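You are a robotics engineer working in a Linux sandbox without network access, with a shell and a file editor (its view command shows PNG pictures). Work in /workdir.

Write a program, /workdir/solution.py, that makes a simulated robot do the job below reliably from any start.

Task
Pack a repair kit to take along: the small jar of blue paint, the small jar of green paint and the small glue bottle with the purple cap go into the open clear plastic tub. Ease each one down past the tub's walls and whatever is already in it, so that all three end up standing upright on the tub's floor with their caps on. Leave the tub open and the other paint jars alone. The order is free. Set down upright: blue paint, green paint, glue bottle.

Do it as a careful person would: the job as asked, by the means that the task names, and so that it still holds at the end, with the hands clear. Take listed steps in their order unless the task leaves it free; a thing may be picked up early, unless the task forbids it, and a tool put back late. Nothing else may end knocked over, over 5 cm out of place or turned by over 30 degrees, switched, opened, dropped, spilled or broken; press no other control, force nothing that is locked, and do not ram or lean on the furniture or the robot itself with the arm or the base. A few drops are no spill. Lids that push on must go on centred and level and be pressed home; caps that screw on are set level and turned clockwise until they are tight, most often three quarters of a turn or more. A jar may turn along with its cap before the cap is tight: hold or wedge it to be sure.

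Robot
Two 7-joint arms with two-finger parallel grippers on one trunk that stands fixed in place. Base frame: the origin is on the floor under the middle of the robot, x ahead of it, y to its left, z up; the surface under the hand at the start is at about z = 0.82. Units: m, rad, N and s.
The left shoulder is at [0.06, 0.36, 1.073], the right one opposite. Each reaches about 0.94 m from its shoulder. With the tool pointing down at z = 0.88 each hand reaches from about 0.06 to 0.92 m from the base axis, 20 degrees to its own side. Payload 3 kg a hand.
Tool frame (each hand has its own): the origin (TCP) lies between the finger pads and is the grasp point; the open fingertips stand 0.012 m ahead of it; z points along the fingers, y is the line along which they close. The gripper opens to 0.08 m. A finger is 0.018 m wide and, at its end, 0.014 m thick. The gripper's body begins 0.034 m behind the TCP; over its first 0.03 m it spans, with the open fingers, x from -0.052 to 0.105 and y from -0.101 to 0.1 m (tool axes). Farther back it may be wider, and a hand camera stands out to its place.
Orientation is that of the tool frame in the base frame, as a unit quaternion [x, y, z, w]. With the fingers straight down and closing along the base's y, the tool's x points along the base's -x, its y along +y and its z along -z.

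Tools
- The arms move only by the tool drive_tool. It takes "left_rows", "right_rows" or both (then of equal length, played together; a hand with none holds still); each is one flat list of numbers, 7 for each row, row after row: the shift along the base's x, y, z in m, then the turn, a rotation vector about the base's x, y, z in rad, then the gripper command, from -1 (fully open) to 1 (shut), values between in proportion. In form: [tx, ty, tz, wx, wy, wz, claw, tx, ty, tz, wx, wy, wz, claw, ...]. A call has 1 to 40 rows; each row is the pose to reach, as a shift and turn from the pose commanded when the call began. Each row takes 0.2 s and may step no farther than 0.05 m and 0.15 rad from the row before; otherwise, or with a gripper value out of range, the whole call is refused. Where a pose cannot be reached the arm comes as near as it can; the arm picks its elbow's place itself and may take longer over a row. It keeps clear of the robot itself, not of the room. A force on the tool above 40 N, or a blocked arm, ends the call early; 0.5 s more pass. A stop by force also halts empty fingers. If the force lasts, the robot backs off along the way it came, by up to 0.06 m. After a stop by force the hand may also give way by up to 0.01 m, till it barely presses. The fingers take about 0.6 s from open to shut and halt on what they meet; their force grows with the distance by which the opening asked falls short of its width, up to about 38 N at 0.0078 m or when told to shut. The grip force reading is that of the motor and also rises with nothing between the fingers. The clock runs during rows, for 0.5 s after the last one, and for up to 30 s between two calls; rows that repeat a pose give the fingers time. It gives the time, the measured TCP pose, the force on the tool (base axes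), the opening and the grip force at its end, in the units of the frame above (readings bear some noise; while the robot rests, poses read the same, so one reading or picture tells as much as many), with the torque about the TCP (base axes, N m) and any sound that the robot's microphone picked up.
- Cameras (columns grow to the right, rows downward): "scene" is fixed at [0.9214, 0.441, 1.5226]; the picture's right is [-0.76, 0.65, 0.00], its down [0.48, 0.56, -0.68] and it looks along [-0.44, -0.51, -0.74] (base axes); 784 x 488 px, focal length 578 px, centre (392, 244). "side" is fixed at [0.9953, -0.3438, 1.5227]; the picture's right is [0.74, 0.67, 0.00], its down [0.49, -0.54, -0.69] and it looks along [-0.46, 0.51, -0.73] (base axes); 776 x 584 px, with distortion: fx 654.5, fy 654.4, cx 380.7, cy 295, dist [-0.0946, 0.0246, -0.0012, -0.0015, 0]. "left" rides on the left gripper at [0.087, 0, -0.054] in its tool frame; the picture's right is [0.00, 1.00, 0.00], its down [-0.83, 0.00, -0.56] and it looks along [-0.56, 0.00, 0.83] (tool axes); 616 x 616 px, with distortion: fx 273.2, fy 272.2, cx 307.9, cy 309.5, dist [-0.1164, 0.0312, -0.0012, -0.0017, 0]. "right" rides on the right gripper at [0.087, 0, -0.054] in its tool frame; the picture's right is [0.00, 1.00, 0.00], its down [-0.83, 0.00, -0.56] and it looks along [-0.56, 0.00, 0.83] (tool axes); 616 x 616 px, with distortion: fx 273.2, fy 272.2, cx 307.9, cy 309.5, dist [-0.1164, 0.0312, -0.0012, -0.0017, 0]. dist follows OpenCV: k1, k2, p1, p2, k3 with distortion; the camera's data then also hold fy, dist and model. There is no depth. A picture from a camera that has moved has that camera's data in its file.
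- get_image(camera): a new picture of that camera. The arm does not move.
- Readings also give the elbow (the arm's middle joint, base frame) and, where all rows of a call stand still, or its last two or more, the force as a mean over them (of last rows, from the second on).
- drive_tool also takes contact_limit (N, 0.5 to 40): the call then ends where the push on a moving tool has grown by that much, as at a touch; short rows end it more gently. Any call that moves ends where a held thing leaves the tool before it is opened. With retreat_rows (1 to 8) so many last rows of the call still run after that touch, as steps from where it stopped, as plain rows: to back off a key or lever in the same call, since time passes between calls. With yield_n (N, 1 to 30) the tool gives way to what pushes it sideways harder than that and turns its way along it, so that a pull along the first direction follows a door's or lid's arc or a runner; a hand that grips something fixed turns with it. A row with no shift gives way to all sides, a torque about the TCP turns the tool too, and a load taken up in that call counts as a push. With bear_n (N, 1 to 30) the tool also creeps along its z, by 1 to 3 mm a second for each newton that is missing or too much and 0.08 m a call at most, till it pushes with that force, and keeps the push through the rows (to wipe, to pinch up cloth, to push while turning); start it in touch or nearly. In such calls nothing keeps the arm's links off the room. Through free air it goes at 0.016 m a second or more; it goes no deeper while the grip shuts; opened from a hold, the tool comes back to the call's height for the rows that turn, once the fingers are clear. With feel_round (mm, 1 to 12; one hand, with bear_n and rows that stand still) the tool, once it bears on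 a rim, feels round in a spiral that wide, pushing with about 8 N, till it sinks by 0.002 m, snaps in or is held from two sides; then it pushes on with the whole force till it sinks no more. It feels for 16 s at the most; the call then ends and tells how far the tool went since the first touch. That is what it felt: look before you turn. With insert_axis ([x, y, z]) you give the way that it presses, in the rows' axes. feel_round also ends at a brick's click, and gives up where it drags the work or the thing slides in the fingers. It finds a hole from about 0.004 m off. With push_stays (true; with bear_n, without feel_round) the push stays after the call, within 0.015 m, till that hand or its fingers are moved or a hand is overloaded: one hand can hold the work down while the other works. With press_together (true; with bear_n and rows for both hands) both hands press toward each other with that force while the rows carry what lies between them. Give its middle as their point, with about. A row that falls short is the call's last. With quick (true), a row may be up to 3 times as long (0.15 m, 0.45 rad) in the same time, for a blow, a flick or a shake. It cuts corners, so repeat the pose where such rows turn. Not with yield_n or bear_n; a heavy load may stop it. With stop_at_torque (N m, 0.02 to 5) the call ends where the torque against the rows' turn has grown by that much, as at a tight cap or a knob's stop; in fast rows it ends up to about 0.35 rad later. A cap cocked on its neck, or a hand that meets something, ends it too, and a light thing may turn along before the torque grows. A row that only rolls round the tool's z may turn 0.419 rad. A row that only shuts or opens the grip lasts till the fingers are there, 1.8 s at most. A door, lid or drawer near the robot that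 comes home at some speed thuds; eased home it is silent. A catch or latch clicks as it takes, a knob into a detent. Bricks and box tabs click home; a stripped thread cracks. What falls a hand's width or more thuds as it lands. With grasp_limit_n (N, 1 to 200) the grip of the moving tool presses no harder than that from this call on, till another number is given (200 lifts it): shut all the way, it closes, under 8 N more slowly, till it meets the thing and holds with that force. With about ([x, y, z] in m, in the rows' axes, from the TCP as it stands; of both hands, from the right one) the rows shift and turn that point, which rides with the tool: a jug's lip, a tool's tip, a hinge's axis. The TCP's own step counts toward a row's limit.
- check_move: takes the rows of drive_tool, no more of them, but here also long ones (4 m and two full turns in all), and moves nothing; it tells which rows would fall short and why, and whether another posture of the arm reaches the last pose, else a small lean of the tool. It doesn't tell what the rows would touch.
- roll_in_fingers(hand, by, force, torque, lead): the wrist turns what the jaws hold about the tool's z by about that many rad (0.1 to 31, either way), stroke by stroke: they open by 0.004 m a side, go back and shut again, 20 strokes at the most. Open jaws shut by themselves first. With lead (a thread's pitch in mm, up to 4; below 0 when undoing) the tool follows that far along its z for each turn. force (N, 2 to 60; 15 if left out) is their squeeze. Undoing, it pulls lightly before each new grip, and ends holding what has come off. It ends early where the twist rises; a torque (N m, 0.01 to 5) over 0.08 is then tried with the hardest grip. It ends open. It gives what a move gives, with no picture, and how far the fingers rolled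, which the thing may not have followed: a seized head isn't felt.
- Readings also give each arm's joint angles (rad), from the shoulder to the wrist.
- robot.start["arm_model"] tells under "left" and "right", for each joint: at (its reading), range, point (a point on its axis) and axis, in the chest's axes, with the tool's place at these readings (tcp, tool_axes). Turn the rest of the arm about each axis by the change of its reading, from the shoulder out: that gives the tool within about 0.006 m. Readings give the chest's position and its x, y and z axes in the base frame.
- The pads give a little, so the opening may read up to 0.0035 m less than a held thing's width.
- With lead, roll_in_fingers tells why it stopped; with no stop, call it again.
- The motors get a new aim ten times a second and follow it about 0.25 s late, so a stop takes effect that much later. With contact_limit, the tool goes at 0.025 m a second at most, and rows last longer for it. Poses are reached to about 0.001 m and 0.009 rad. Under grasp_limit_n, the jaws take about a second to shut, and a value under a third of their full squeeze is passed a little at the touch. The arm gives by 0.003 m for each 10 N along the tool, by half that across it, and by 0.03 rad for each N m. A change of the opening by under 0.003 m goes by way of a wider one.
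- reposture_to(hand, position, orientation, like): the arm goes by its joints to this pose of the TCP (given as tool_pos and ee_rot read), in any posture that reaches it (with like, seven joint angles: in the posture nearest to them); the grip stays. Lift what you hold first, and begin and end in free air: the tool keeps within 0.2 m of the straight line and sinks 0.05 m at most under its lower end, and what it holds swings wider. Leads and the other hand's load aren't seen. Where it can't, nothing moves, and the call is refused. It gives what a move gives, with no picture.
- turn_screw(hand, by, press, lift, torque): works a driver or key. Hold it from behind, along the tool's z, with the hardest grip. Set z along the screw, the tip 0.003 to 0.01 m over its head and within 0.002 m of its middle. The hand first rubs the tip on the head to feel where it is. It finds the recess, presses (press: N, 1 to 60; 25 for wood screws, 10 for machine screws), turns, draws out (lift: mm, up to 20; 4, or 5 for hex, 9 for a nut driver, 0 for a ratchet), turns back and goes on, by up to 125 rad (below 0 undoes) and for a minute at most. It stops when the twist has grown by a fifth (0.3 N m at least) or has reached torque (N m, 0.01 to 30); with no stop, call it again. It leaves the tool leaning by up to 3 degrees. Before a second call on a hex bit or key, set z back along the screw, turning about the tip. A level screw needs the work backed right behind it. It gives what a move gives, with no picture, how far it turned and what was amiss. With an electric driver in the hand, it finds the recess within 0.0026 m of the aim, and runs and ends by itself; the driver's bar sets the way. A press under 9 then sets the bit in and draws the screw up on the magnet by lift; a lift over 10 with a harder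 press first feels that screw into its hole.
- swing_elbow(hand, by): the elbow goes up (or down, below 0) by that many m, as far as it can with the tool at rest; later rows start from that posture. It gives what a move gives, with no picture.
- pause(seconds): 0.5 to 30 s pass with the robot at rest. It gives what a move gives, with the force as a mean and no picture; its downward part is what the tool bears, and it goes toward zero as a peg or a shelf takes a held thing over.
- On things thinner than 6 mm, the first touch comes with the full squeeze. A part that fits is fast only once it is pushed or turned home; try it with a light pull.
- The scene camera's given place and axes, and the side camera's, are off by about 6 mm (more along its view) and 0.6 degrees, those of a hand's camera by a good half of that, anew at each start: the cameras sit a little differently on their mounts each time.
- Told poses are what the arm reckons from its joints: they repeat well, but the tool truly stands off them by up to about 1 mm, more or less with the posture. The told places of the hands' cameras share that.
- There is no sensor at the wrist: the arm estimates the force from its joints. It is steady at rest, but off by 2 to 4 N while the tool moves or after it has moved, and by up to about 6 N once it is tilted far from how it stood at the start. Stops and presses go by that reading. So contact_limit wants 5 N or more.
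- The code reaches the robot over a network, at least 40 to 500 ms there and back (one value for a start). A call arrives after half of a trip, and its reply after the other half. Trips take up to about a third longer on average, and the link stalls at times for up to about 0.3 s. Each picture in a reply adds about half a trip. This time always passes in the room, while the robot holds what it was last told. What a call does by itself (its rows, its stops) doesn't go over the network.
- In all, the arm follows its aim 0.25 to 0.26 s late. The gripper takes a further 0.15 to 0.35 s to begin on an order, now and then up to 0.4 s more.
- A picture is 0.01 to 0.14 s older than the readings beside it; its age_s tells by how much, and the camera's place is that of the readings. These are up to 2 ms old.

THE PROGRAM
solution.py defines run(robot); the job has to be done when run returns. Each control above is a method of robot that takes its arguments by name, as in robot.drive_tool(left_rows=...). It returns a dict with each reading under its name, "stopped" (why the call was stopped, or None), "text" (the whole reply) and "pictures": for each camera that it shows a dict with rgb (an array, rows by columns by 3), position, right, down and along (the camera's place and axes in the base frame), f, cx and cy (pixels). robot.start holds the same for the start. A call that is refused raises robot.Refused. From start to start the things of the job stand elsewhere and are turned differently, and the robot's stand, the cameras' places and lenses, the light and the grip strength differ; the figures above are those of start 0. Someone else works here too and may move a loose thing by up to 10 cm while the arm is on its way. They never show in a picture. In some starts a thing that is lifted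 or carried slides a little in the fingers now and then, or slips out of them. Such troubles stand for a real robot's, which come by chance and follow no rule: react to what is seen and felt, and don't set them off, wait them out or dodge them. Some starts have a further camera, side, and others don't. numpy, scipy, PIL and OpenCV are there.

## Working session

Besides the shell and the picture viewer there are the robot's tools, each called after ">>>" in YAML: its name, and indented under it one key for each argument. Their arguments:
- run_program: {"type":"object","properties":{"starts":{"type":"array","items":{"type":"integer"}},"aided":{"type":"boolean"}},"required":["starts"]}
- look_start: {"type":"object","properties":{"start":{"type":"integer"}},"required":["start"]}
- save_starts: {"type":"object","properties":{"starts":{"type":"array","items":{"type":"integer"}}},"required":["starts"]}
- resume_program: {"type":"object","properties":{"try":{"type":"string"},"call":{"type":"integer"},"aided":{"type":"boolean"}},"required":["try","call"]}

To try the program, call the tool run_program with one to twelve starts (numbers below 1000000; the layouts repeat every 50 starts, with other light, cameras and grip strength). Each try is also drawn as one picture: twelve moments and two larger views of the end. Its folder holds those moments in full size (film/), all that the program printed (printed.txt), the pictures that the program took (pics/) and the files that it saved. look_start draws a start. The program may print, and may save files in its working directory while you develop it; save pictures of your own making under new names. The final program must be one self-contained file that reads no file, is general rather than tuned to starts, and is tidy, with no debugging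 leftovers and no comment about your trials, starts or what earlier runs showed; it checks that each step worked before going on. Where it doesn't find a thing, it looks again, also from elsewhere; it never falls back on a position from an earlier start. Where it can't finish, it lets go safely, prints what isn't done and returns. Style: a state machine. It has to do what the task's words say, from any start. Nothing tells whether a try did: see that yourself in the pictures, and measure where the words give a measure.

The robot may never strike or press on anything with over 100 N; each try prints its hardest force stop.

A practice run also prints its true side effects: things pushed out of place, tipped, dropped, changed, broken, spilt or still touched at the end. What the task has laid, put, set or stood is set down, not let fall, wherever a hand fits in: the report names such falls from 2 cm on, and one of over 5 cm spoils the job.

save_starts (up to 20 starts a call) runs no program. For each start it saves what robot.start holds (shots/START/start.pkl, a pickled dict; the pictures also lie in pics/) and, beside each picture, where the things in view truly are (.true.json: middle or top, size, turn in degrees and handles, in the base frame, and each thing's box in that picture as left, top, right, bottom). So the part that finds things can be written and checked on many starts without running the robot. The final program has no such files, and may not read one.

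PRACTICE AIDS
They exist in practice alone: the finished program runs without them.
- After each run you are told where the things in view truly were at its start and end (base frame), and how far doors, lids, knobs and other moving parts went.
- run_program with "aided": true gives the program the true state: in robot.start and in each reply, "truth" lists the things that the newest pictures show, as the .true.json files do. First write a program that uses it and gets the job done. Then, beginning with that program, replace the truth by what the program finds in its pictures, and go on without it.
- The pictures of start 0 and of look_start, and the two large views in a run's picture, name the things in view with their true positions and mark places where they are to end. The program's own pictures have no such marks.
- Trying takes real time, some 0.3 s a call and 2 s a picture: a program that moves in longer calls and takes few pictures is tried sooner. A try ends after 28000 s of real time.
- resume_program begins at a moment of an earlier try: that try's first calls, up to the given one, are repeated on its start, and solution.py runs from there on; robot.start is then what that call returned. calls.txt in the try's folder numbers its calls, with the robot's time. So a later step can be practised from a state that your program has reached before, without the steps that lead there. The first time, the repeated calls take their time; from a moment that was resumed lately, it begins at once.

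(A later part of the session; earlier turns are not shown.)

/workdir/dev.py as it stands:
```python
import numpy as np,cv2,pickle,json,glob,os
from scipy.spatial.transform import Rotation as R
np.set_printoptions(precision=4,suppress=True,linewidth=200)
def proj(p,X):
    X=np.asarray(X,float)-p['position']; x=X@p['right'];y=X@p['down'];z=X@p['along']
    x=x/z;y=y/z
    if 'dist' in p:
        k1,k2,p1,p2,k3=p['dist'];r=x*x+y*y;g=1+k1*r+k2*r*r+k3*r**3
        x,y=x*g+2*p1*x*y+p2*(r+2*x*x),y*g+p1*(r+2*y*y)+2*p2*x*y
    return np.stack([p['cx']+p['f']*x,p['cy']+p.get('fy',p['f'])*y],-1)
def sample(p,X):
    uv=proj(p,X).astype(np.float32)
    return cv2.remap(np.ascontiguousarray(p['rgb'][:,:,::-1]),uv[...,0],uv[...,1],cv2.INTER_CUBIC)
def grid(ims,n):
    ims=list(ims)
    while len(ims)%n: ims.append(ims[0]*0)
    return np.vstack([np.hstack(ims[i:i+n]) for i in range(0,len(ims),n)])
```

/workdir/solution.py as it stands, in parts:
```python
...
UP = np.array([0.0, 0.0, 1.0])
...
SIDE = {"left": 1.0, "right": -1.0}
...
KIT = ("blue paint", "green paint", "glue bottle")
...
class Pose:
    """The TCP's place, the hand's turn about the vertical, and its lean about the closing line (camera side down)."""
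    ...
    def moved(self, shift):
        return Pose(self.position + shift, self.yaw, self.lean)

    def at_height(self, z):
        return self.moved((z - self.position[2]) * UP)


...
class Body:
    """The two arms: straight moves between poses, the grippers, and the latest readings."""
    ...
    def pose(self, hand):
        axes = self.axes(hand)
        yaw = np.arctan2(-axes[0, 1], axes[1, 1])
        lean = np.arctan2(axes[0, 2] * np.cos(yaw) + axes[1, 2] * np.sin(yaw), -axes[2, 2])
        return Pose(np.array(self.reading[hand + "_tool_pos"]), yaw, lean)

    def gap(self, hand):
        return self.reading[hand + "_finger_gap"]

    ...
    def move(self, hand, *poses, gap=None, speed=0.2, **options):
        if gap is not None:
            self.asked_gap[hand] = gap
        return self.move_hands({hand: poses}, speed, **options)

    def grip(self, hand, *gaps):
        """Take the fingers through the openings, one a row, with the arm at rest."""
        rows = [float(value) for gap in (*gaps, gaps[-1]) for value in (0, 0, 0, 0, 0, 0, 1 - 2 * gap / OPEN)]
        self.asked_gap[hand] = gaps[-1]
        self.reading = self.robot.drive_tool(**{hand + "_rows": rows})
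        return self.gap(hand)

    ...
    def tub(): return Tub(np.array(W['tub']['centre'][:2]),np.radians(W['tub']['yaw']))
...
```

>>> run_program:
  starts: [1,2,3,4,5,7,8,9,10,11,12,13]
  aided: true

```text
start 1: the program ran to its end; ended at 93 s after 72 calls; force stops 0; side effects: none; picture: runs/007_start1/film.png
truly, at the start (base frame, m): slate blue paint pot middle [0.8, 0.25, 0.845], turned -90.0 degrees; carry box top [0.701, 0.102, 0.824], turned -6.0 degrees; moss green paint pot middle [0.8, -0.13, 0.845], turned -90.0 degrees; super glue bottle middle [0.76, -0.23, 0.862], turned -90.0 degrees; super glue cap middle [0.76, -0.23, 0.892], turned -90.0 degrees; moss green pot lid middle [0.8, -0.13, 0.868], turned -90.0 degrees; storage tub middle [0.701, 0.102, 0.85], turned -6.0 degrees; yellow ochre pot lid middle [0.76, 0.35, 0.868], turned -90.0 degrees; slate blue pot lid middle [0.8, 0.25, 0.868], turned -90.0 degrees; yellow ochre paint pot middle [0.76, 0.35, 0.845], turned -90.0 degrees; lid middle [0.78, -0.5, 0.833], turned -90.0 degrees
truly, at the end (base frame, m): slate blue paint pot middle [0.743, 0.098, 0.849], turned -89.0 degrees; carry box top [0.701, 0.102, 0.824], turned -6.0 degrees; moss green paint pot middle [0.702, 0.102, 0.849], turned -70.0 degrees; super glue bottle middle [0.659, 0.105, 0.866], turned -70.0 degrees; yellow ochre pot lid middle [0.76, 0.35, 0.868], turned -90.0 degrees; lid middle [0.78, -0.5, 0.833], turned -90.0 degrees; yellow ochre paint pot middle [0.76, 0.35, 0.845], turned -90.0 degrees; super glue cap middle [0.659, 0.105, 0.896], turned -70.0 degrees

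start 2: the program ran to its end; ended at 101 s after 72 calls; force stops 0; side effects: none; picture: runs/007_start2/film.png
truly, at the start (base frame, m): slate blue paint pot middle [0.7, 0.25, 0.845], turned -90.0 degrees; carry box top [0.7, 0.11, 0.824], turned 63.0 degrees; moss green paint pot middle [0.7, -0.13, 0.845], turned -90.0 degrees; super glue bottle middle [0.66, -0.23, 0.862], turned -90.0 degrees; super glue cap middle [0.66, -0.23, 0.892], turned -90.0 degrees; slate blue pot lid middle [0.7, 0.25, 0.868], turned -90.0 degrees; yellow ochre pot lid middle [0.66, 0.35, 0.868], turned -90.0 degrees; yellow ochre paint pot middle [0.66, 0.35, 0.845], turned -90.0 degrees; storage tub middle [0.7, 0.11, 0.85], turned 63.0 degrees; moss green pot lid middle [0.7, -0.13, 0.868], turned -90.0 degrees; lid middle [0.68, -0.5, 0.833], turned -90.0 degrees; pigment dish middle [0.85, -0.24, 0.826], turned -90.0 degrees; primer spray button middle [0.88, -0.535, 0.972], slid to -0.0 (shut 0.0, open 0.003); scouring sponge middle [0.88, -0.43, 0.836]; pencil middle [0.94, 0.315, 0.824], turned 2.0 degrees; glued barrier rail middle [0.94, 0.109, 0.836], turned -106.0 degrees
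truly, at the end (base frame, m): slate blue paint pot middle [0.701, 0.109, 0.849], turned -80.0 degrees; carry box top [0.7, 0.11, 0.824], turned 63.0 degrees; moss green paint pot middle [0.682, 0.073, 0.849], turned -50.0 degrees; super glue bottle middle [0.719, 0.148, 0.866], turned -70.0 degrees; yellow ochre pot lid middle [0.66, 0.35, 0.868], turned -90.0 degrees; lid middle [0.68, -0.5, 0.833], turned -90.0 degrees; yellow ochre paint pot middle [0.66, 0.35, 0.845], turned -90.0 degrees; primer spray button middle [0.88, -0.535, 0.972], slid to -0.0 (shut 0.0, open 0.003); rusty model barrier middle [0.85, 0.51, 0.829], turned -90.0 degrees; super glue cap middle [0.719, 0.148, 0.896], turned -70.0 degrees; primer can middle [0.88, -0.535, 0.891], turned -90.0 degrees; scouring sponge middle [0.88, -0.43, 0.836]
truly, parts that move: primer spray button slides from 0 (shut) to 3 (open) mm: -0 at the start, -0 to -0 on the way, -0 at the end

start 3: the program ran to its end; ended at 100 s after 72 calls; force stops 0; side effects: none; picture: runs/007_start3/film.png
truly, at the start (base frame, m): slate blue paint pot middle [0.75, 0.3, 0.845], turned -90.0 degrees; carry box top [0.65, 0.1, 0.824], turned 99.0 degrees; moss green paint pot middle [0.75, -0.08, 0.845], turned -90.0 degrees; super glue bottle middle [0.71, -0.18, 0.862], turned -90.0 degrees; super glue cap middle [0.71, -0.18, 0.892], turned -90.0 degrees; yellow ochre pot lid middle [0.71, 0.4, 0.868], turned -90.0 degrees; slate blue pot lid middle [0.75, 0.3, 0.868], turned -90.0 degrees; yellow ochre paint pot middle [0.71, 0.4, 0.845], turned -90.0 degrees; moss green pot lid middle [0.75, -0.08, 0.868], turned -90.0 degrees; storage tub middle [0.65, 0.1, 0.85], turned 99.0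 degrees; lid middle [0.73, -0.45, 0.833], turned -90.0 degrees; pigment dish middle [0.9, -0.19, 0.826], turned -90.0 degrees; primer spray button middle [0.93, -0.485, 0.972], slid to -0.0 (shut 0.0, open 0.003); scouring sponge middle [0.93, -0.38, 0.836]
truly, at the end (base frame, m): slate blue paint pot middle [0.643, 0.142, 0.849], turned -170.0 degrees; carry box top [0.65, 0.1, 0.824], turned 99.0 degrees; moss green paint pot middle [0.65, 0.101, 0.849], turned -50.0 degrees; super glue bottle middle [0.657, 0.058, 0.866], turned -49.0 degrees; yellow ochre pot lid middle [0.71, 0.4, 0.868], turned -90.0 degrees; yellow ochre paint pot middle [0.71, 0.4, 0.845], turned -90.0 degrees; lid middle [0.73, -0.45, 0.833], turned -90.0 degrees; slate blue pot lid middle [0.643, 0.142, 0.872], turned -170.0 degrees; primer spray button middle [0.93, -0.485, 0.972], slid to -0.0 (shut 0.0, open 0.003); moss green pot lid middle [0.65, 0.101, 0.872], turned -50.0 degrees
truly, parts that move: primer spray button slides from 0 (shut) to 3 (open) mm: -0 at the start, -0 to -0 on the way, -0 at the end

start 4: the program ran to its end; ended at 101 s after 72 calls; force stops 0; side effects: none; picture: runs/007_start4/film.png
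truly, at the start (base frame, m): slate blue paint pot middle [0.7, 0.25, 0.845], turned -90.0 degrees; carry box top [0.63, -0.011, 0.824], turned -96.0 degrees; moss green paint pot middle [0.7, -0.13, 0.845], turned -90.0 degrees; super glue bottle middle [0.66, -0.23, 0.862], turned -90.0 degrees; slate blue pot lid middle [0.7, 0.25, 0.868], turned -90.0 degrees; yellow ochre pot lid middle [0.66, 0.35, 0.868], turned -90.0 degrees; yellow ochre paint pot middle [0.66, 0.35, 0.845], turned -90.0 degrees; super glue cap middle [0.66, -0.23, 0.892], turned -90.0 degrees; storage tub middle [0.63, -0.011, 0.85], turned -96.0 degrees; moss green pot lid middle [0.7, -0.13, 0.868], turned -90.0 degrees
truly, at the end (base frame, m): slate blue paint pot middle [0.63, -0.012, 0.849], turned -120.0 degrees; carry box top [0.63, -0.011, 0.824], turned -96.0 degrees; moss green paint pot middle [0.633, 0.032, 0.849], turned -20.0 degrees; super glue bottle middle [0.626, -0.053, 0.866], turned -60.0 degrees; yellow ochre pot lid middle [0.66, 0.35, 0.868], turned -90.0 degrees; lid middle [0.68, -0.5, 0.833], turned -90.0 degrees; yellow ochre paint pot middle [0.66, 0.35, 0.845], turned -90.0 degrees; primer spray button middle [0.88, -0.535, 0.972], slid to -0.0 (shut 0.0, open 0.003); rusty model barrier middle [0.85, 0.51, 0.829], turned -90.0 degrees; primer can middle [0.88, -0.535, 0.891], turned -90.0 degrees; scouring sponge middle [0.88, -0.43, 0.836]
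truly, parts that move: primer spray button slides from 0 (shut) to 3 (open) mm: -0 at the start, -0 to -0 on the way, -0 at the end

start 5: the program ran to its end; ended at 33 s after 28 calls; force stops 0; side effects: pot slate blue tipped; pot slate blue was dropped, not set down; picture: runs/007_start5/film.png
truly, at the start (base frame, m): slate blue paint pot middle [0.75, 0.25, 0.845], turned -90.0 degrees; carry box top [0.702, 0.018, 0.824], turned 49.0 degrees; moss green paint pot middle [0.75, -0.13, 0.845], turned -90.0 degrees; super glue bottle middle [0.71, -0.23, 0.862], turned -90.0 degrees; super glue cap middle [0.71, -0.23, 0.892], turned -90.0 degrees; moss green pot lid middle [0.75, -0.13, 0.868], turned -90.0 degrees; yellow ochre pot lid middle [0.71, 0.35, 0.868], turned -90.0 degrees; slate blue pot lid middle [0.75, 0.25, 0.868], turned -90.0 degrees; yellow ochre paint pot middle [0.71, 0.35, 0.845], turned -90.0 degrees; storage tub middle [0.702, 0.018, 0.85], turned 49.0 degrees; pigment dish middle [0.9, -0.24, 0.826], turned -90.0 degrees; lid middle [0.73, -0.5, 0.833], turned -90.0 degrees; scouring sponge middle [0.93, -0.43, 0.836]; brown paint dish middle [0.99, -0.24, 0.826], turned -90.0 degrees
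truly, at the end (base frame, m): slate blue paint pot middle [0.754, 0.322, 0.837], turned -2.0 degrees; carry box top [0.702, 0.018, 0.824], turned 49.0 degrees; moss green paint pot middle [0.75, -0.13, 0.845], turned -90.0 degrees; super glue bottle middle [0.71, -0.23, 0.862], turned -90.0 degrees; yellow ochre pot lid middle [0.71, 0.35, 0.868], turned -90.0 degrees; lid middle [0.73, -0.5, 0.833], turned -90.0 degrees; yellow ochre paint pot middle [0.71, 0.35, 0.845], turned -90.0 degrees; super glue cap middle [0.71, -0.23, 0.892], turned -90.0 degrees; slate blue pot lid middle [0.754, 0.345, 0.837], turned -2.0 degrees; primer spray button middle [0.93, -0.535, 0.972], slid to -0.0 (shut 0.0, open 0.003)
truly, parts that move: primer spray button slides from 0 (shut) to 3 (open) mm: -0 at the start, -0 to -0 on the way, -0 at the end

start 7: the program ran to its end; ended at 105 s after 72 calls; force stops 0; side effects: none; picture: runs/007_start7/film.png
truly, at the start (base frame, m): slate blue paint pot middle [0.8, 0.25, 0.845], turned -90.0 degrees; carry box top [0.714, 0.028, 0.824], turned 25.0 degrees; moss green paint pot middle [0.8, -0.13, 0.845], turned -90.0 degrees; super glue bottle middle [0.76, -0.23, 0.862], turned -90.0 degrees; yellow ochre pot lid middle [0.76, 0.35, 0.868], turned -90.0 degrees; slate blue pot lid middle [0.8, 0.25, 0.868], turned -90.0 degrees; yellow ochre paint pot middle [0.76, 0.35, 0.845], turned -90.0 degrees; super glue cap middle [0.76, -0.23, 0.892], turned -90.0 degrees; storage tub middle [0.714, 0.028, 0.85], turned 25.0 degrees
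truly, at the end (base frame, m): slate blue paint pot middle [0.752, 0.045, 0.849], turned -60.0 degrees; carry box top [0.714, 0.028, 0.824], turned 25.0 degrees; moss green paint pot middle [0.714, 0.027, 0.849], turned -120.0 degrees; super glue bottle middle [0.676, 0.01, 0.866], turned -70.0 degrees; yellow ochre pot lid middle [0.76, 0.35, 0.868], turned -90.0 degrees; lid middle [0.78, -0.5, 0.833], turned -90.0 degrees; yellow ochre paint pot middle [0.76, 0.35, 0.845], turned -90.0 degrees

start 8: the program ran to its end; ended at 98 s after 65 calls; force stops 0; side effects: super glue tipped; picture: runs/007_start8/film.png
truly, at the start (base frame, m): slate blue paint pot middle [0.75, 0.25, 0.845], turned -90.0 degrees; carry box top [0.655, 0.091, 0.824], turned 36.0 degrees; moss green paint pot middle [0.75, -0.13, 0.845], turned -90.0 degrees; super glue bottle middle [0.71, -0.23, 0.862], turned -90.0 degrees; super glue cap middle [0.71, -0.23, 0.892], turned -90.0 degrees; moss green pot lid middle [0.75, -0.13, 0.868], turned -90.0 degrees; storage tub middle [0.655, 0.091, 0.85], turned 36.0 degrees
truly, at the end (base frame, m): slate blue paint pot middle [0.656, 0.091, 0.849], turned -100.0 degrees; carry box top [0.655, 0.091, 0.824], turned 36.0 degrees; moss green paint pot middle [0.621, 0.066, 0.849], turned -70.0 degrees; super glue bottle middle [0.7, -0.177, 0.834], turned -170.0 degrees; yellow ochre pot lid middle [0.71, 0.35, 0.868], turned -90.0 degrees; lid middle [0.73, -0.5, 0.833], turned -90.0 degrees; yellow ochre paint pot middle [0.71, 0.35, 0.845], turned -90.0 degrees; super glue cap middle [0.693, -0.147, 0.834], turned -170.0 degrees; primer spray button middle [0.93, -0.535, 0.972], slid to -0.0 (shut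 0.0, open 0.003); slate blue pot lid middle [0.656, 0.091, 0.872], turned -100.0 degrees
truly, parts that move: primer spray button slides from 0 (shut) to 3 (open) mm: -0 at the start, -0 to -0 on the way, -0 at the end

start 9: the program ran to its end; ended at 104 s after 64 calls; force stops 0; side effects: super glue/cap is still touched; picture: runs/007_start9/film.png
truly, at the start (base frame, m): slate blue paint pot middle [0.8, 0.25, 0.845], turned -90.0 degrees; carry box top [0.746, 0.115, 0.824], turned -26.0 degrees; moss green paint pot middle [0.8, -0.13, 0.845], turned -90.0 degrees; super glue bottle middle [0.76, -0.23, 0.862], turned -90.0 degrees; super glue cap middle [0.76, -0.23, 0.892], turned -90.0 degrees; yellow ochre pot lid middle [0.76, 0.35, 0.868], turned -90.0 degrees; yellow ochre paint pot middle [0.76, 0.35, 0.845], turned -90.0 degrees; storage tub middle [0.746, 0.115, 0.85], turned -26.0 degrees; slate blue pot lid middle [0.8, 0.25, 0.868], turned -90.0 degrees; moss green pot lid middle [0.8, -0.13, 0.868], turned -90.0 degrees
truly, at the end (base frame, m): slate blue paint pot middle [0.785, 0.125, 0.849], turned -140.0 degrees; carry box top [0.762, 0.16, 0.824], turned -56.0 degrees; moss green paint pot middle [0.761, 0.159, 0.849], turned -130.0 degrees; super glue bottle middle [0.487, -0.469, 1.012], turned -101.0 degrees; super glue cap middle [0.496, -0.47, 1.041], turned -101.0 degrees; yellow ochre pot lid middle [0.76, 0.35, 0.868], turned -90.0 degrees; lid middle [0.78, -0.5, 0.833], turned -90.0 degrees; yellow ochre paint pot middle [0.76, 0.35, 0.845], turned -90.0 degrees; moss green pot lid middle [0.761, 0.159, 0.872], turned -130.0 degrees

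start 10: the program ran to its end; ended at 70 s after 48 calls; force stops 0; side effects: pot moss green tipped; picture: runs/007_start10/film.png
truly, at the start (base frame, m): slate blue paint pot middle [0.75, 0.25, 0.845], turned -90.0 degrees; carry box top [0.78, 0.104, 0.824], turned 180.0 degrees; moss green paint pot middle [0.75, -0.13, 0.845], turned -90.0 degrees; super glue bottle middle [0.71, -0.23, 0.862], turned -90.0 degrees; yellow ochre pot lid middle [0.71, 0.35, 0.868], turned -90.0 degrees; slate blue pot lid middle [0.75, 0.25, 0.868], turned -90.0 degrees; yellow ochre paint pot middle [0.71, 0.35, 0.845], turned -90.0 degrees; super glue cap middle [0.71, -0.23, 0.892], turned -90.0 degrees; moss green pot lid middle [0.75, -0.13, 0.868], turned -90.0 degrees; storage tub middle [0.78, 0.104, 0.85], turned 180.0 degrees; lid middle [0.73, -0.5, 0.833], turned -90.0 degrees
truly, at the end (base frame, m): slate blue paint pot middle [0.78, 0.103, 0.849], turned -120.0 degrees; carry box top [0.78, 0.104, 0.824], turned 180.0 degrees; moss green paint pot middle [0.778, -0.057, 0.837], turned -12.0 degrees; super glue bottle middle [0.71, -0.23, 0.862], turned -90.0 degrees; yellow ochre pot lid middle [0.71, 0.35, 0.868], turned -90.0 degrees; lid middle [0.73, -0.5, 0.833], turned -90.0 degrees; yellow ochre paint pot middle [0.71, 0.35, 0.845], turned -90.0 degrees; super glue cap middle [0.71, -0.23, 0.892], turned -90.0 degrees

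start 11: the program ran to its end; ended at 97 s after 72 calls; force stops 0; side effects: none; picture: runs/007_start11/film.png
truly, at the start (base frame, m): slate blue paint pot middle [0.8, 0.25, 0.845], turned -90.0 degrees; carry box top [0.766, 0.127, 0.824], turned -168.0 degrees; moss green paint pot middle [0.8, -0.13, 0.845], turned -90.0 degrees; super glue bottle middle [0.76, -0.23, 0.862], turned -90.0 degrees; super glue cap middle [0.76, -0.23, 0.892], turned -90.0 degrees; yellow ochre pot lid middle [0.76, 0.35, 0.868], turned -90.0 degrees; slate blue pot lid middle [0.8, 0.25, 0.868], turned -90.0 degrees; yellow ochre paint pot middle [0.76, 0.35, 0.845], turned -90.0 degrees; moss green pot lid middle [0.8, -0.13, 0.868], turned -90.0 degrees; storage tub middle [0.766, 0.127, 0.85], turned -168.0 degrees; lid middle [0.78, -0.5, 0.833], turned -90.0 degrees
truly, at the end (base frame, m): slate blue paint pot middle [0.808, 0.135, 0.849], turned -70.0 degrees; carry box top [0.766, 0.127, 0.824], turned -168.0 degrees; moss green paint pot middle [0.725, 0.117, 0.849], turned -100.0 degrees; super glue bottle middle [0.766, 0.126, 0.866], turned -70.0 degrees; yellow ochre pot lid middle [0.76, 0.35, 0.868], turned -90.0 degrees; lid middle [0.78, -0.5, 0.833], turned -90.0 degrees; yellow ochre paint pot middle [0.76, 0.35, 0.845], turned -90.0 degrees

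start 12: the program ran to its end; ended at 110 s after 72 calls; force stops 0; side effects: none; picture: runs/007_start12/film.png
truly, at the start (base frame, m): slate blue paint pot middle [0.7, 0.2, 0.845], turned -90.0 degrees; carry box top [0.733, 0.072, 0.824], turned -95.0 degrees; moss green paint pot middle [0.7, -0.18, 0.845], turned -90.0 degrees; super glue bottle middle [0.66, -0.28, 0.862], turned -90.0 degrees; super glue cap middle [0.66, -0.28, 0.892], turned -90.0 degrees; moss green pot lid middle [0.7, -0.18, 0.868], turned -90.0 degrees; yellow ochre pot lid middle [0.66, 0.3, 0.868], turned -90.0 degrees; slate blue pot lid middle [0.7, 0.2, 0.868], turned -90.0 degrees; yellow ochre paint pot middle [0.66, 0.3, 0.845], turned -90.0 degrees; storage tub middle [0.733, 0.072, 0.85], turned -95.0 degrees; lid middle [0.68, -0.55, 0.833], turned -90.0 degrees; pigment dish middle [0.85, -0.29, 0.826], turned -90.0 degrees; scouring sponge middle [0.88, -0.48, 0.836]; brown paint dish middle [0.94, -0.29, 0.826], turned -90.0 degrees; red paint brush middle [0.93, -0.36, 0.825], turned 0.0 degrees
truly, at the end (base frame, m): slate blue paint pot middle [0.739, 0.114, 0.849], turned -150.0 degrees; carry box top [0.733, 0.072, 0.824], turned -95.0 degrees; moss green paint pot middle [0.733, 0.073, 0.849], turned -60.0 degrees; super glue bottle middle [0.73, 0.03, 0.866], turned -60.0 degrees; lid middle [0.68, -0.55, 0.833], turned -90.0 degrees; yellow ochre pot lid middle [0.66, 0.3, 0.868], turned -90.0 degrees; yellow ochre paint pot middle [0.66, 0.3, 0.845], turned -90.0 degrees; rusty model barrier middle [0.85, 0.46, 0.829], turned -90.0 degrees; primer can middle [0.88, -0.585, 0.891], turned -90.0 degrees; scouring sponge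 middle [0.88, -0.48, 0.836]

start 13: the program ran to its end; ended at 92 s after 72 calls; force stops 0; side effects: none; picture: runs/007_start13/film.png
truly, at the start (base frame, m): slate blue paint pot middle [0.75, 0.25, 0.845], turned -90.0 degrees; carry box top [0.769, 0.095, 0.824], turned -88.0 degrees; moss green paint pot middle [0.75, -0.13, 0.845], turned -90.0 degrees; super glue bottle middle [0.71, -0.23, 0.862], turned -90.0 degrees; super glue cap middle [0.71, -0.23, 0.892], turned -90.0 degrees; moss green pot lid middle [0.75, -0.13, 0.868], turned -90.0 degrees; yellow ochre pot lid middle [0.71, 0.35, 0.868], turned -90.0 degrees; slate blue pot lid middle [0.75, 0.25, 0.868], turned -90.0 degrees; yellow ochre paint pot middle [0.71, 0.35, 0.845], turned -90.0 degrees; storage tub middle [0.769, 0.095, 0.85], turned -88.0 degrees
truly, at the end (base frame, m): slate blue paint pot middle [0.77, 0.095, 0.849], turned -101.0 degrees; carry box top [0.769, 0.095, 0.824], turned -88.0 degrees; moss green paint pot middle [0.768, 0.137, 0.849], turned -140.0 degrees; super glue bottle middle [0.77, 0.052, 0.866], turned -61.0 degrees; yellow ochre pot lid middle [0.71, 0.35, 0.868], turned -90.0 degrees; lid middle [0.73, -0.5, 0.833], turned -90.0 degrees; yellow ochre paint pot middle [0.71, 0.35, 0.845], turned -90.0 degrees; primer spray button middle [0.93, -0.535, 0.972], slid to -0.0 (shut 0.0, open 0.003)
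truly, parts that move: primer spray button slides from 0 (shut) to 3 (open) mm: -0 at the start, -0 to -0 on the way, -0 at the end
```

```bash
cd /workdir; for s in 5 8 9 10; do echo == $s; tail -n 7 runs/007_start$s/log.txt | cut -c1-420; done; echo; grep -H -E "MOVED|short" runs/00[67]*/log.txt | cut -c1-200; echo; python3 - <<'E'
import glob,re,numpy as np
for f in sorted(glob.glob('/workdir/runs/00[67]*/log.txt')):
    for l in open(f):
        m=re.search(r'held \[(.*?)\] (\d+) gap ([\d.]+)',l)
        if m:
            v=np.array(m[1].split(),float)
            if np.abs(v-[0,0,-27.7]).max()>2 or int(m[2])>1: print(f[14:27],l[:110].rstrip())
E
```

```text
== 5
16.5 plan blue paint left 0.0 [349. 329.   0.]
25.4    gripped blue paint held [  0.3   0.  -27.7] 0 gap 0.0306 20.9 stop None []
28.3    lifted blue paint held [   4.    71.8 -117.1] 90 gap 0.0 16.7 stop stopped in row 7 (left hand): the held thing left the tool; the commanded pose is now the measured one []
28.3 LOST clock: 28.3; left_tool_pos: [0.75, 0.2502, 0.9541]; left_ee_rot: [0.097, 0.995, 0.0, -0.001]; left_contact_force: [-1.1, -1.2, 1.3]; left_moment: [0.22, -0.2, -0.08]; left_finger_gap: 0.0; left_grip_f {'name': 'slate blue paint pot', 'centre': [0.754, 0.322, 0.837], 'size': [0.034, 0.034, 0.05], 'yaw': -2.0, 'tilt': 90, 'foot_top_z': [0.817, 0.856]}
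29.8 {'name': 'slate blue paint pot', 'centre': [0.754, 0.322, 0.837], 'size': [0.034, 0.034, 0.05], 'yaw': -2.0, 'tilt': 90, 'foot_top_z': [0.817, 0.856]}
29.8 LYING
== 8
80.1    gap 0.0365 placed [-42.2  -0.2] 0 [0.824, 0.874]
80.1 plan glue bottle right 0.042 [376.  36.  10.]
89.5    gripped glue bottle held [  0.9  -0.1 -28.1] 0 gap 0.0198 35.8 stop None []
92.4    lifted glue bottle held [  -9.    53.3 -137. ] 90 gap 0.0 28.4 stop stopped in row 7 (right hand): the held thing left the tool; the commanded pose is now the measured one []
92.4 LOST clock: 92.4; left_tool_pos: [0.4995, 0.4699, 1.0599]; left_ee_rot: [0.001, 1.0, 0.002, -0.001]; left_contact_force: [0.8, 0.2, 0.2]; left_moment: [-0.26, 0.0, 0.12]; left_finger_gap: 0.0365; left_grip {'name': 'super glue bottle', 'centre': [0.7, -0.177, 0.834], 'size': [0.027, 0.027, 0.085], 'yaw': -170.0, 'tilt': 90, 'foot_top_z': [0.82, 0.847]}
94.3 {'name': 'super glue bottle', 'centre': [0.7, -0.177, 0.834], 'size': [0.027, 0.027, 0.085], 'yaw': -170.0, 'tilt': 90, 'foot_top_z': [0.82, 0.847]}
94.3 LYING
== 9
91.9    gripped glue bottle held [  0.8   1.2 -27. ] 0 gap 0.0197 33.5 stop None []
94.6    lifted glue bottle held [  0.9   2.1 -49.6] 1 gap 0.0194 34.2 stop None []
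98.9   MOVED blue paint [0.783, 0.097, 0.849] [0.785, 0.125, 0.849] -140.0 0
98.9   MOVED green paint [0.746, 0.115, 0.849] [0.761, 0.159, 0.849] -130.0 0
98.9   MOVED tub [0.746, 0.115, 0.85] [0.762, 0.16, 0.85] -56.0 0
98.9    over glue bottle held [  1.6   2.1 -49.4] 1 gap 0.0194 34.1 stop None []
98.9 NO PLACE
== 10
48.5 plan green paint left -0.042 [320. 360.  18.]
57.7    gripped green paint held [  1.1  -1.1 -27.6] 0 gap 0.0307 31.7 stop None []
60.4    lifted green paint held [  0.9  -0.6 -27.5] 0 gap 0.0307 32.4 stop None []
63.6    over green paint held [ -37.4 -142.8 -115.7] 90 gap 0.0 24.9 stop stopped in row 11 (left hand): the held thing left the tool; the commanded pose is now the measured one []
63.6 LOST clock: 63.6; left_tool_pos: [0.8154, 0.0858, 0.9527]; left_ee_rot: [0.024, 0.987, -0.004, 0.156]; left_contact_force: [-1.5, -0.2, 1.5]; left_moment: [0.15, -0.18, 0.08]; left_finger_gap: 0.0; left_gr {'name': 'moss green paint pot', 'centre': [0.778, -0.057, 0.837], 'size': [0.034, 0.034, 0.05], 'yaw': -12.0, 'tilt': 90, 'foot_top_z': [0.813, 0.86]}
65.6 {'name': 'moss green paint pot', 'centre': [0.778, -0.057, 0.837], 'size': [0.034, 0.034, 0.05], 'yaw': -12.0, 'tilt': 90, 'foot_top_z': [0.813, 0.86]}
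65.6 LYING

runs/007_start12/log.txt:47.3   MOVED blue paint [0.737, 0.114, 0.849] [0.739, 0.114, 0.849] -150.0 0
runs/007_start9/log.txt:98.9   MOVED blue paint [0.783, 0.097, 0.849] [0.785, 0.125, 0.849] -140.0 0
runs/007_start9/log.txt:98.9   MOVED green paint [0.746, 0.115, 0.849] [0.761, 0.159, 0.849] -130.0 0
runs/007_start9/log.txt:98.9   MOVED tub [0.746, 0.115, 0.85] [0.762, 0.16, 0.85] -56.0 0

007_start10/l 63.6    over green paint held [ -37.4 -142.8 -115.7] 90 gap 0.0 24.9 stop stopped in row 11 (left hand): the h
007_start5/lo 28.3    lifted blue paint held [   4.    71.8 -117.1] 90 gap 0.0 16.7 stop stopped in row 7 (left hand): the h
007_start8/lo 92.4    lifted glue bottle held [  -9.    53.3 -137. ] 90 gap 0.0 28.4 stop stopped in row 7 (right hand): the
007_start9/lo 94.6    lifted glue bottle held [  0.9   2.1 -49.6] 1 gap 0.0194 34.2 stop None []
007_start9/lo 98.9    over glue bottle held [  1.6   2.1 -49.4] 1 gap 0.0194 34.1 stop None []
```

```bash
cd /workdir
cat > exp1.py <<'E'

N={'slate blue paint pot':'blue paint','moss green paint pot':'green paint','super glue bottle':'glue bottle','yellow ochre paint pot':'other paint'}
def run(robot):
    body=Body(robot); W={}; log=open('log.txt','w')
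    def say(*a): print(round(body.reading['clock'],1),*a,file=log,flush=True)
    def note(tr):
        for t in tr:
            if t['name'] in N: W[N[t['name']]]=t
    note(robot.start['truth'])
    for name,h in zip(KIT,('left','right','right')):
        c=np.array(W[name]['centre']); z=.82+(.0275 if 'paint' in name else .064)
        pick=Pose(np.array([c[0],c[1],z]),0.,0.)
        body.move(h,pick.at_height(1.0),gap=.055);body.move(h,pick,speed=.1);note(robot.get_image(camera=h)['truth'])
        c2=np.array(W[name]['centre'])
        if np.linalg.norm(c2-c)>.002:
            say('MOVED',name,c,c2);c=c2;body.move(h,pick.at_height(1.0));pick=Pose(np.array([c[0],c[1],z]),0.,0.);body.move(h,pick.at_height(1.0),pick,speed=.1)
        body.grip(h,.04,.03,.02,0)
        ref=np.array(W[name]['centre'])-body.pose(h).position;last=0*ref;gap=body.gap(h)
        say(name,'gap',gap,body.reading[h+'_grip_force'])
        steps=[[0,0,.03],[0,0,.06],[0,0,.1]]+[[-.05,y*SIDE[h],.1] for y in(-.05,-.1,-.15,-.2,-.1,0)]+[[0,0,.1],[0,0,.05]]
        for s in steps:
            body.move(h,pick.moved(np.array(s)),speed=.12);note(body.reading['truth'])
            d=np.array(W[name]['centre'])-body.pose(h).position-ref
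            if np.linalg.norm(d-last)>.002 or body.reading['stopped']:
                say('   at',s,'slid',(d*1000).round(),'tilt',W[name]['tilt'],'gap',body.gap(h),str(body.reading['stopped'])[:60]);last=d
            if body.gap(h)<.01: break
        else:
            body.move(h,pick.moved(-UP*last[2]),speed=.04)
        body.grip(h,.05);body.move(h,body.pose(h).at_height(1.02))
        if h=='left': body.move(h,Pose(np.array([.5,.45,1.05]),0.,0.))
E
cat src/[a-e]_*.py exp1.py > solution.py
```

```text
(no output)
```

>>> run_program:
  starts: [5,8,9,10]
  aided: true

```text
start 5: the program ran to its end; ended at 94 s after 55 calls; force stops 0; side effects: none; picture: runs/008_start5/film.png
truly, at the start (base frame, m): slate blue paint pot middle [0.75, 0.25, 0.845], turned -90.0 degrees; carry box top [0.702, 0.018, 0.824], turned 49.0 degrees; moss green paint pot middle [0.75, -0.13, 0.845], turned -90.0 degrees; super glue bottle middle [0.71, -0.23, 0.862], turned -90.0 degrees; super glue cap middle [0.71, -0.23, 0.892], turned -90.0 degrees; moss green pot lid middle [0.75, -0.13, 0.868], turned -90.0 degrees; yellow ochre pot lid middle [0.71, 0.35, 0.868], turned -90.0 degrees; slate blue pot lid middle [0.75, 0.25, 0.868], turned -90.0 degrees; yellow ochre paint pot middle [0.71, 0.35, 0.845], turned -90.0 degrees; storage tub middle [0.702, 0.018, 0.85], turned 49.0 degrees; pigment dish middle [0.9, -0.24, 0.826], turned -90.0 degrees; lid middle [0.73, -0.5, 0.833], turned -90.0 degrees; scouring sponge middle [0.93, -0.43, 0.836]; brown paint dish middle [0.99, -0.24, 0.826], turned -90.0 degrees
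truly, at the end (base frame, m): slate blue paint pot middle [0.751, 0.25, 0.845], turned -90.0 degrees; carry box top [0.702, 0.018, 0.824], turned 49.0 degrees; moss green paint pot middle [0.75, -0.138, 0.845], turned -90.0 degrees; super glue bottle middle [0.71, -0.23, 0.862], turned -91.0 degrees; super glue cap middle [0.71, -0.23, 0.892], turned -91.0 degrees; moss green pot lid middle [0.75, -0.138, 0.868], turned -90.0 degrees; pigment dish middle [0.9, -0.24, 0.826], turned -90.0 degrees; yellow ochre pot lid middle [0.71, 0.35, 0.868], turned -90.0 degrees; storage tub middle [0.702, 0.018, 0.85], turned 49.0 degrees; yellow ochre paint pot middle [0.71, 0.35, 0.845], turned -90.0 degrees; lid middle [0.73, -0.5, 0.833], turned -90.0 degrees; brown paint dish middle [0.99, -0.24, 0.826], turned -90.0 degrees; scouring sponge middle [0.93, -0.43, 0.836]; red paint brush middle [0.98, -0.31, 0.825], turned 0.0 degrees; black pigment brush middle [0.98, -0.345, 0.825], turned 0.0 degrees; slate blue pot lid middle [0.751, 0.25, 0.868], turned -90.0 degrees

start 8: the program ran to its end; ended at 106 s after 55 calls; force stops 0; side effects: pot slate blue is still touched; picture: runs/008_start8/film.png
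truly, at the start (base frame, m): slate blue paint pot middle [0.75, 0.25, 0.845], turned -90.0 degrees; carry box top [0.655, 0.091, 0.824], turned 36.0 degrees; moss green paint pot middle [0.75, -0.13, 0.845], turned -90.0 degrees; super glue bottle middle [0.71, -0.23, 0.862], turned -90.0 degrees; super glue cap middle [0.71, -0.23, 0.892], turned -90.0 degrees; moss green pot lid middle [0.75, -0.13, 0.868], turned -90.0 degrees; storage tub middle [0.655, 0.091, 0.85], turned 36.0 degrees
truly, at the end (base frame, m): slate blue paint pot middle [0.5, 0.458, 1.047], turned -90.0 degrees; carry box top [0.655, 0.091, 0.824], turned 36.0 degrees; moss green paint pot middle [0.75, -0.13, 0.845], turned -90.0 degrees; super glue bottle middle [0.71, -0.23, 0.862], turned -91.0 degrees; slate blue pot lid middle [0.5, 0.459, 1.07], turned -90.0 degrees; super glue cap middle [0.71, -0.23, 0.892], turned -91.0 degrees; moss green pot lid middle [0.75, -0.13, 0.868], turned -90.0 degrees; pigment dish middle [0.9, -0.24, 0.826], turned -90.0 degrees; yellow ochre pot lid middle [0.71, 0.35, 0.868], turned -90.0 degrees; yellow ochre paint pot middle [0.71, 0.35, 0.845], turned -90.0 degrees; lid middle [0.73, -0.5, 0.833], turned -90.0 degrees; brown paint dish middle [0.99, -0.24, 0.826], turned -90.0 degrees; scouring sponge middle [0.93, -0.43, 0.836]; red paint brush middle [0.98, -0.31, 0.825], turned 0.0 degrees; black pigment brush middle [0.98, -0.345, 0.825], turned 0.0 degrees; storage tub middle [0.655, 0.091, 0.85], turned 36.0 degrees

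start 9: the program ran to its end; ended at 108 s after 55 calls; force stops 0; side effects: none; picture: runs/008_start9/film.png
truly, at the start (base frame, m): slate blue paint pot middle [0.8, 0.25, 0.845], turned -90.0 degrees; carry box top [0.746, 0.115, 0.824], turned -26.0 degrees; moss green paint pot middle [0.8, -0.13, 0.845], turned -90.0 degrees; super glue bottle middle [0.76, -0.23, 0.862], turned -90.0 degrees; super glue cap middle [0.76, -0.23, 0.892], turned -90.0 degrees; yellow ochre pot lid middle [0.76, 0.35, 0.868], turned -90.0 degrees; yellow ochre paint pot middle [0.76, 0.35, 0.845], turned -90.0 degrees; storage tub middle [0.746, 0.115, 0.85], turned -26.0 degrees; slate blue pot lid middle [0.8, 0.25, 0.868], turned -90.0 degrees; moss green pot lid middle [0.8, -0.13, 0.868], turned -90.0 degrees
truly, at the end (base frame, m): slate blue paint pot middle [0.801, 0.254, 0.845], turned -90.0 degrees; carry box top [0.746, 0.115, 0.824], turned -26.0 degrees; moss green paint pot middle [0.801, -0.129, 0.845], turned -90.0 degrees; super glue bottle middle [0.76, -0.23, 0.862], turned -90.0 degrees; super glue cap middle [0.76, -0.23, 0.892], turned -90.0 degrees; moss green pot lid middle [0.801, -0.129, 0.868], turned -90.0 degrees; pigment dish middle [0.95, -0.24, 0.826], turned -90.0 degrees; lid middle [0.78, -0.5, 0.833], turned -90.0 degrees; yellow ochre pot lid middle [0.76, 0.35, 0.868], turned -90.0 degrees; brown paint dish middle [1.04, -0.24, 0.826], turned -90.0 degrees; yellow ochre paint pot middle [0.76, 0.35, 0.845], turned -90.0 degrees; scouring sponge middle [0.98, -0.43, 0.836]; red paint brush middle [1.03, -0.31, 0.825], turned 0.0 degrees; black pigment brush middle [1.03, -0.345, 0.825], turned 0.0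 degrees; primer spray button middle [0.98, -0.535, 0.972], slid to -0.0 (shut 0.0, open 0.003); storage tub middle [0.746, 0.115, 0.85], turned -26.0 degrees
truly, parts that move: primer spray button slides from 0 (shut) to 3 (open) mm: -0 at the start, -0 to -0 on the way, -0 at the end

start 10: the program ran to its end; ended at 105 s after 55 calls; force stops 2, the hardest at 59 N; side effects: none; picture: runs/008_start10/film.png
truly, at the start (base frame, m): slate blue paint pot middle [0.75, 0.25, 0.845], turned -90.0 degrees; carry box top [0.78, 0.104, 0.824], turned 180.0 degrees; moss green paint pot middle [0.75, -0.13, 0.845], turned -90.0 degrees; super glue bottle middle [0.71, -0.23, 0.862], turned -90.0 degrees; yellow ochre pot lid middle [0.71, 0.35, 0.868], turned -90.0 degrees; slate blue pot lid middle [0.75, 0.25, 0.868], turned -90.0 degrees; yellow ochre paint pot middle [0.71, 0.35, 0.845], turned -90.0 degrees; super glue cap middle [0.71, -0.23, 0.892], turned -90.0 degrees; moss green pot lid middle [0.75, -0.13, 0.868], turned -90.0 degrees; storage tub middle [0.78, 0.104, 0.85], turned 180.0 degrees; lid middle [0.73, -0.5, 0.833], turned -90.0 degrees
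truly, at the end (base frame, m): slate blue paint pot middle [0.749, 0.25, 0.845], turned -90.0 degrees; carry box top [0.78, 0.104, 0.824], turned 180.0 degrees; moss green paint pot middle [0.707, -0.229, 0.933], turned -85.0 degrees; super glue bottle middle [0.71, -0.229, 0.862], turned -89.0 degrees; moss green pot lid middle [0.707, -0.229, 0.956], turned -85.0 degrees; super glue cap middle [0.71, -0.229, 0.892], turned -89.0 degrees; pigment dish middle [0.9, -0.24, 0.826], turned -90.0 degrees; yellow ochre pot lid middle [0.71, 0.35, 0.868], turned -90.0 degrees; yellow ochre paint pot middle [0.71, 0.35, 0.845], turned -90.0 degrees; lid middle [0.73, -0.5, 0.833], turned -90.0 degrees; brown paint dish middle [0.99, -0.24, 0.826], turned -90.0 degrees; scouring sponge middle [0.93, -0.43, 0.836]; red paint brush middle [0.98, -0.31, 0.825], turned 0.0 degrees; black pigment brush middle [0.98, -0.345, 0.825], turned 0.0 degrees; slate blue pot lid middle [0.749, 0.25, 0.868], turned -90.0 degrees; primer spray button middle [0.93, -0.535, 0.972], slid to -0.0 (shut 0.0, open 0.003)
truly, parts that move: primer spray button slides from 0 (shut) to 3 (open) mm: -0 at the start, -0 to -0 on the way, -0 at the end
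```

```bash
cd /workdir; for s in 5 8 9 10; do echo == $s; cat runs/008_start$s/log.txt; done
```

```text
== 5
7.0 blue paint gap 0.0331 20.9
40.4 green paint gap 0.0331 20.7
42.4    at [0, 0, 0.03] slid [ -1.  -1. -29.] tilt 1 gap 0.031 None
70.2 glue bottle gap 0.0202 21.4
== 8
10.3 blue paint gap 0.0326 35.6
47.6 green paint gap 0.033 36.2
79.8 glue bottle gap 0.0198 35.9
== 9
8.9 blue paint gap 0.0326 33.4
47.7 green paint gap 0.033 33.1
81.0 glue bottle gap 0.0201 33.6
== 10
7.7 blue paint gap 0.0329 31.0
45.6 green paint gap 0.0329 32.1
79.0 glue bottle gap 0.0329 31.5
80.4    at [0, 0, 0.03] slid [ 2. -1.  1.] tilt 2 gap 0.0329 None
81.8    at [0, 0, 0.06] slid [12. -4. -1.] tilt 0 gap 0.0329 None
83.6    at [0, 0, 0.1] slid [  6.  -2. -57.] tilt 0 gap 0.0329 None
85.3    at [-0.05, 0.05, 0.1] slid [ 57. -52. -56.] tilt 0 gap 0.0329 None
87.3    at [-0.05, 0.1, 0.1] slid [  56. -102.  -56.] tilt 0 gap 0.0329 None
89.1    at [-0.05, 0.15, 0.1] slid [  57. -153.  -57.] tilt 0 gap 0.0329 None
91.1    at [-0.05, 0.2, 0.1] slid [  56. -202.  -56.] tilt 0 gap 0.0329 None
93.3    at [-0.05, 0.1, 0.1] slid [  57. -102.  -57.] tilt 0 gap 0.0329 None
95.6    at [-0.05, -0.0, 0.1] slid [ 57.  -3. -56.] tilt 0 gap 0.0329 None
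97.4    at [0, 0, 0.1] slid [  6.  -2. -57.] tilt 0 gap 0.0329 None
99.2    at [0, 0, 0.05] slid [ 6. -3. -6.] tilt 0 gap 0.0329 None
```

```bash
cd /workdir; ls runs/008_start8/film runs/008_start8/pics | tr '\n' ' '; python3 - <<'E'
from dev import *
fs=sorted(glob.glob('runs/008_start10/pics/*right.png'))[1:]+sorted(glob.glob('runs/008_start8/pics/*left.png'))[1:]
print(fs)
cv2.imwrite('v/a.png',grid([cv2.imread(f)[150:560,100:516] for f in fs],3))
E
```

```text
runs/008_start8/film: 00_0s.png 01_13s.png 02_19s.png 03_30s.png 04_42s.png 05_54s.png 06_59s.png 07_71s.png 08_83s.png 09_94s.png 10_100s.png 11_106s.png  runs/008_start8/pics: 000_left.json 000_left.png 000_right.json 000_right.png 000_scene.json 000_scene.png 000_side.json 000_side.png 004_left.json 004_left.png 029_right.json 029_right.png 053_right.json 053_right.png ['runs/008_start10/pics/029_right.png', 'runs/008_start10/pics/053_right.png', 'runs/008_start8/pics/004_left.png']
```

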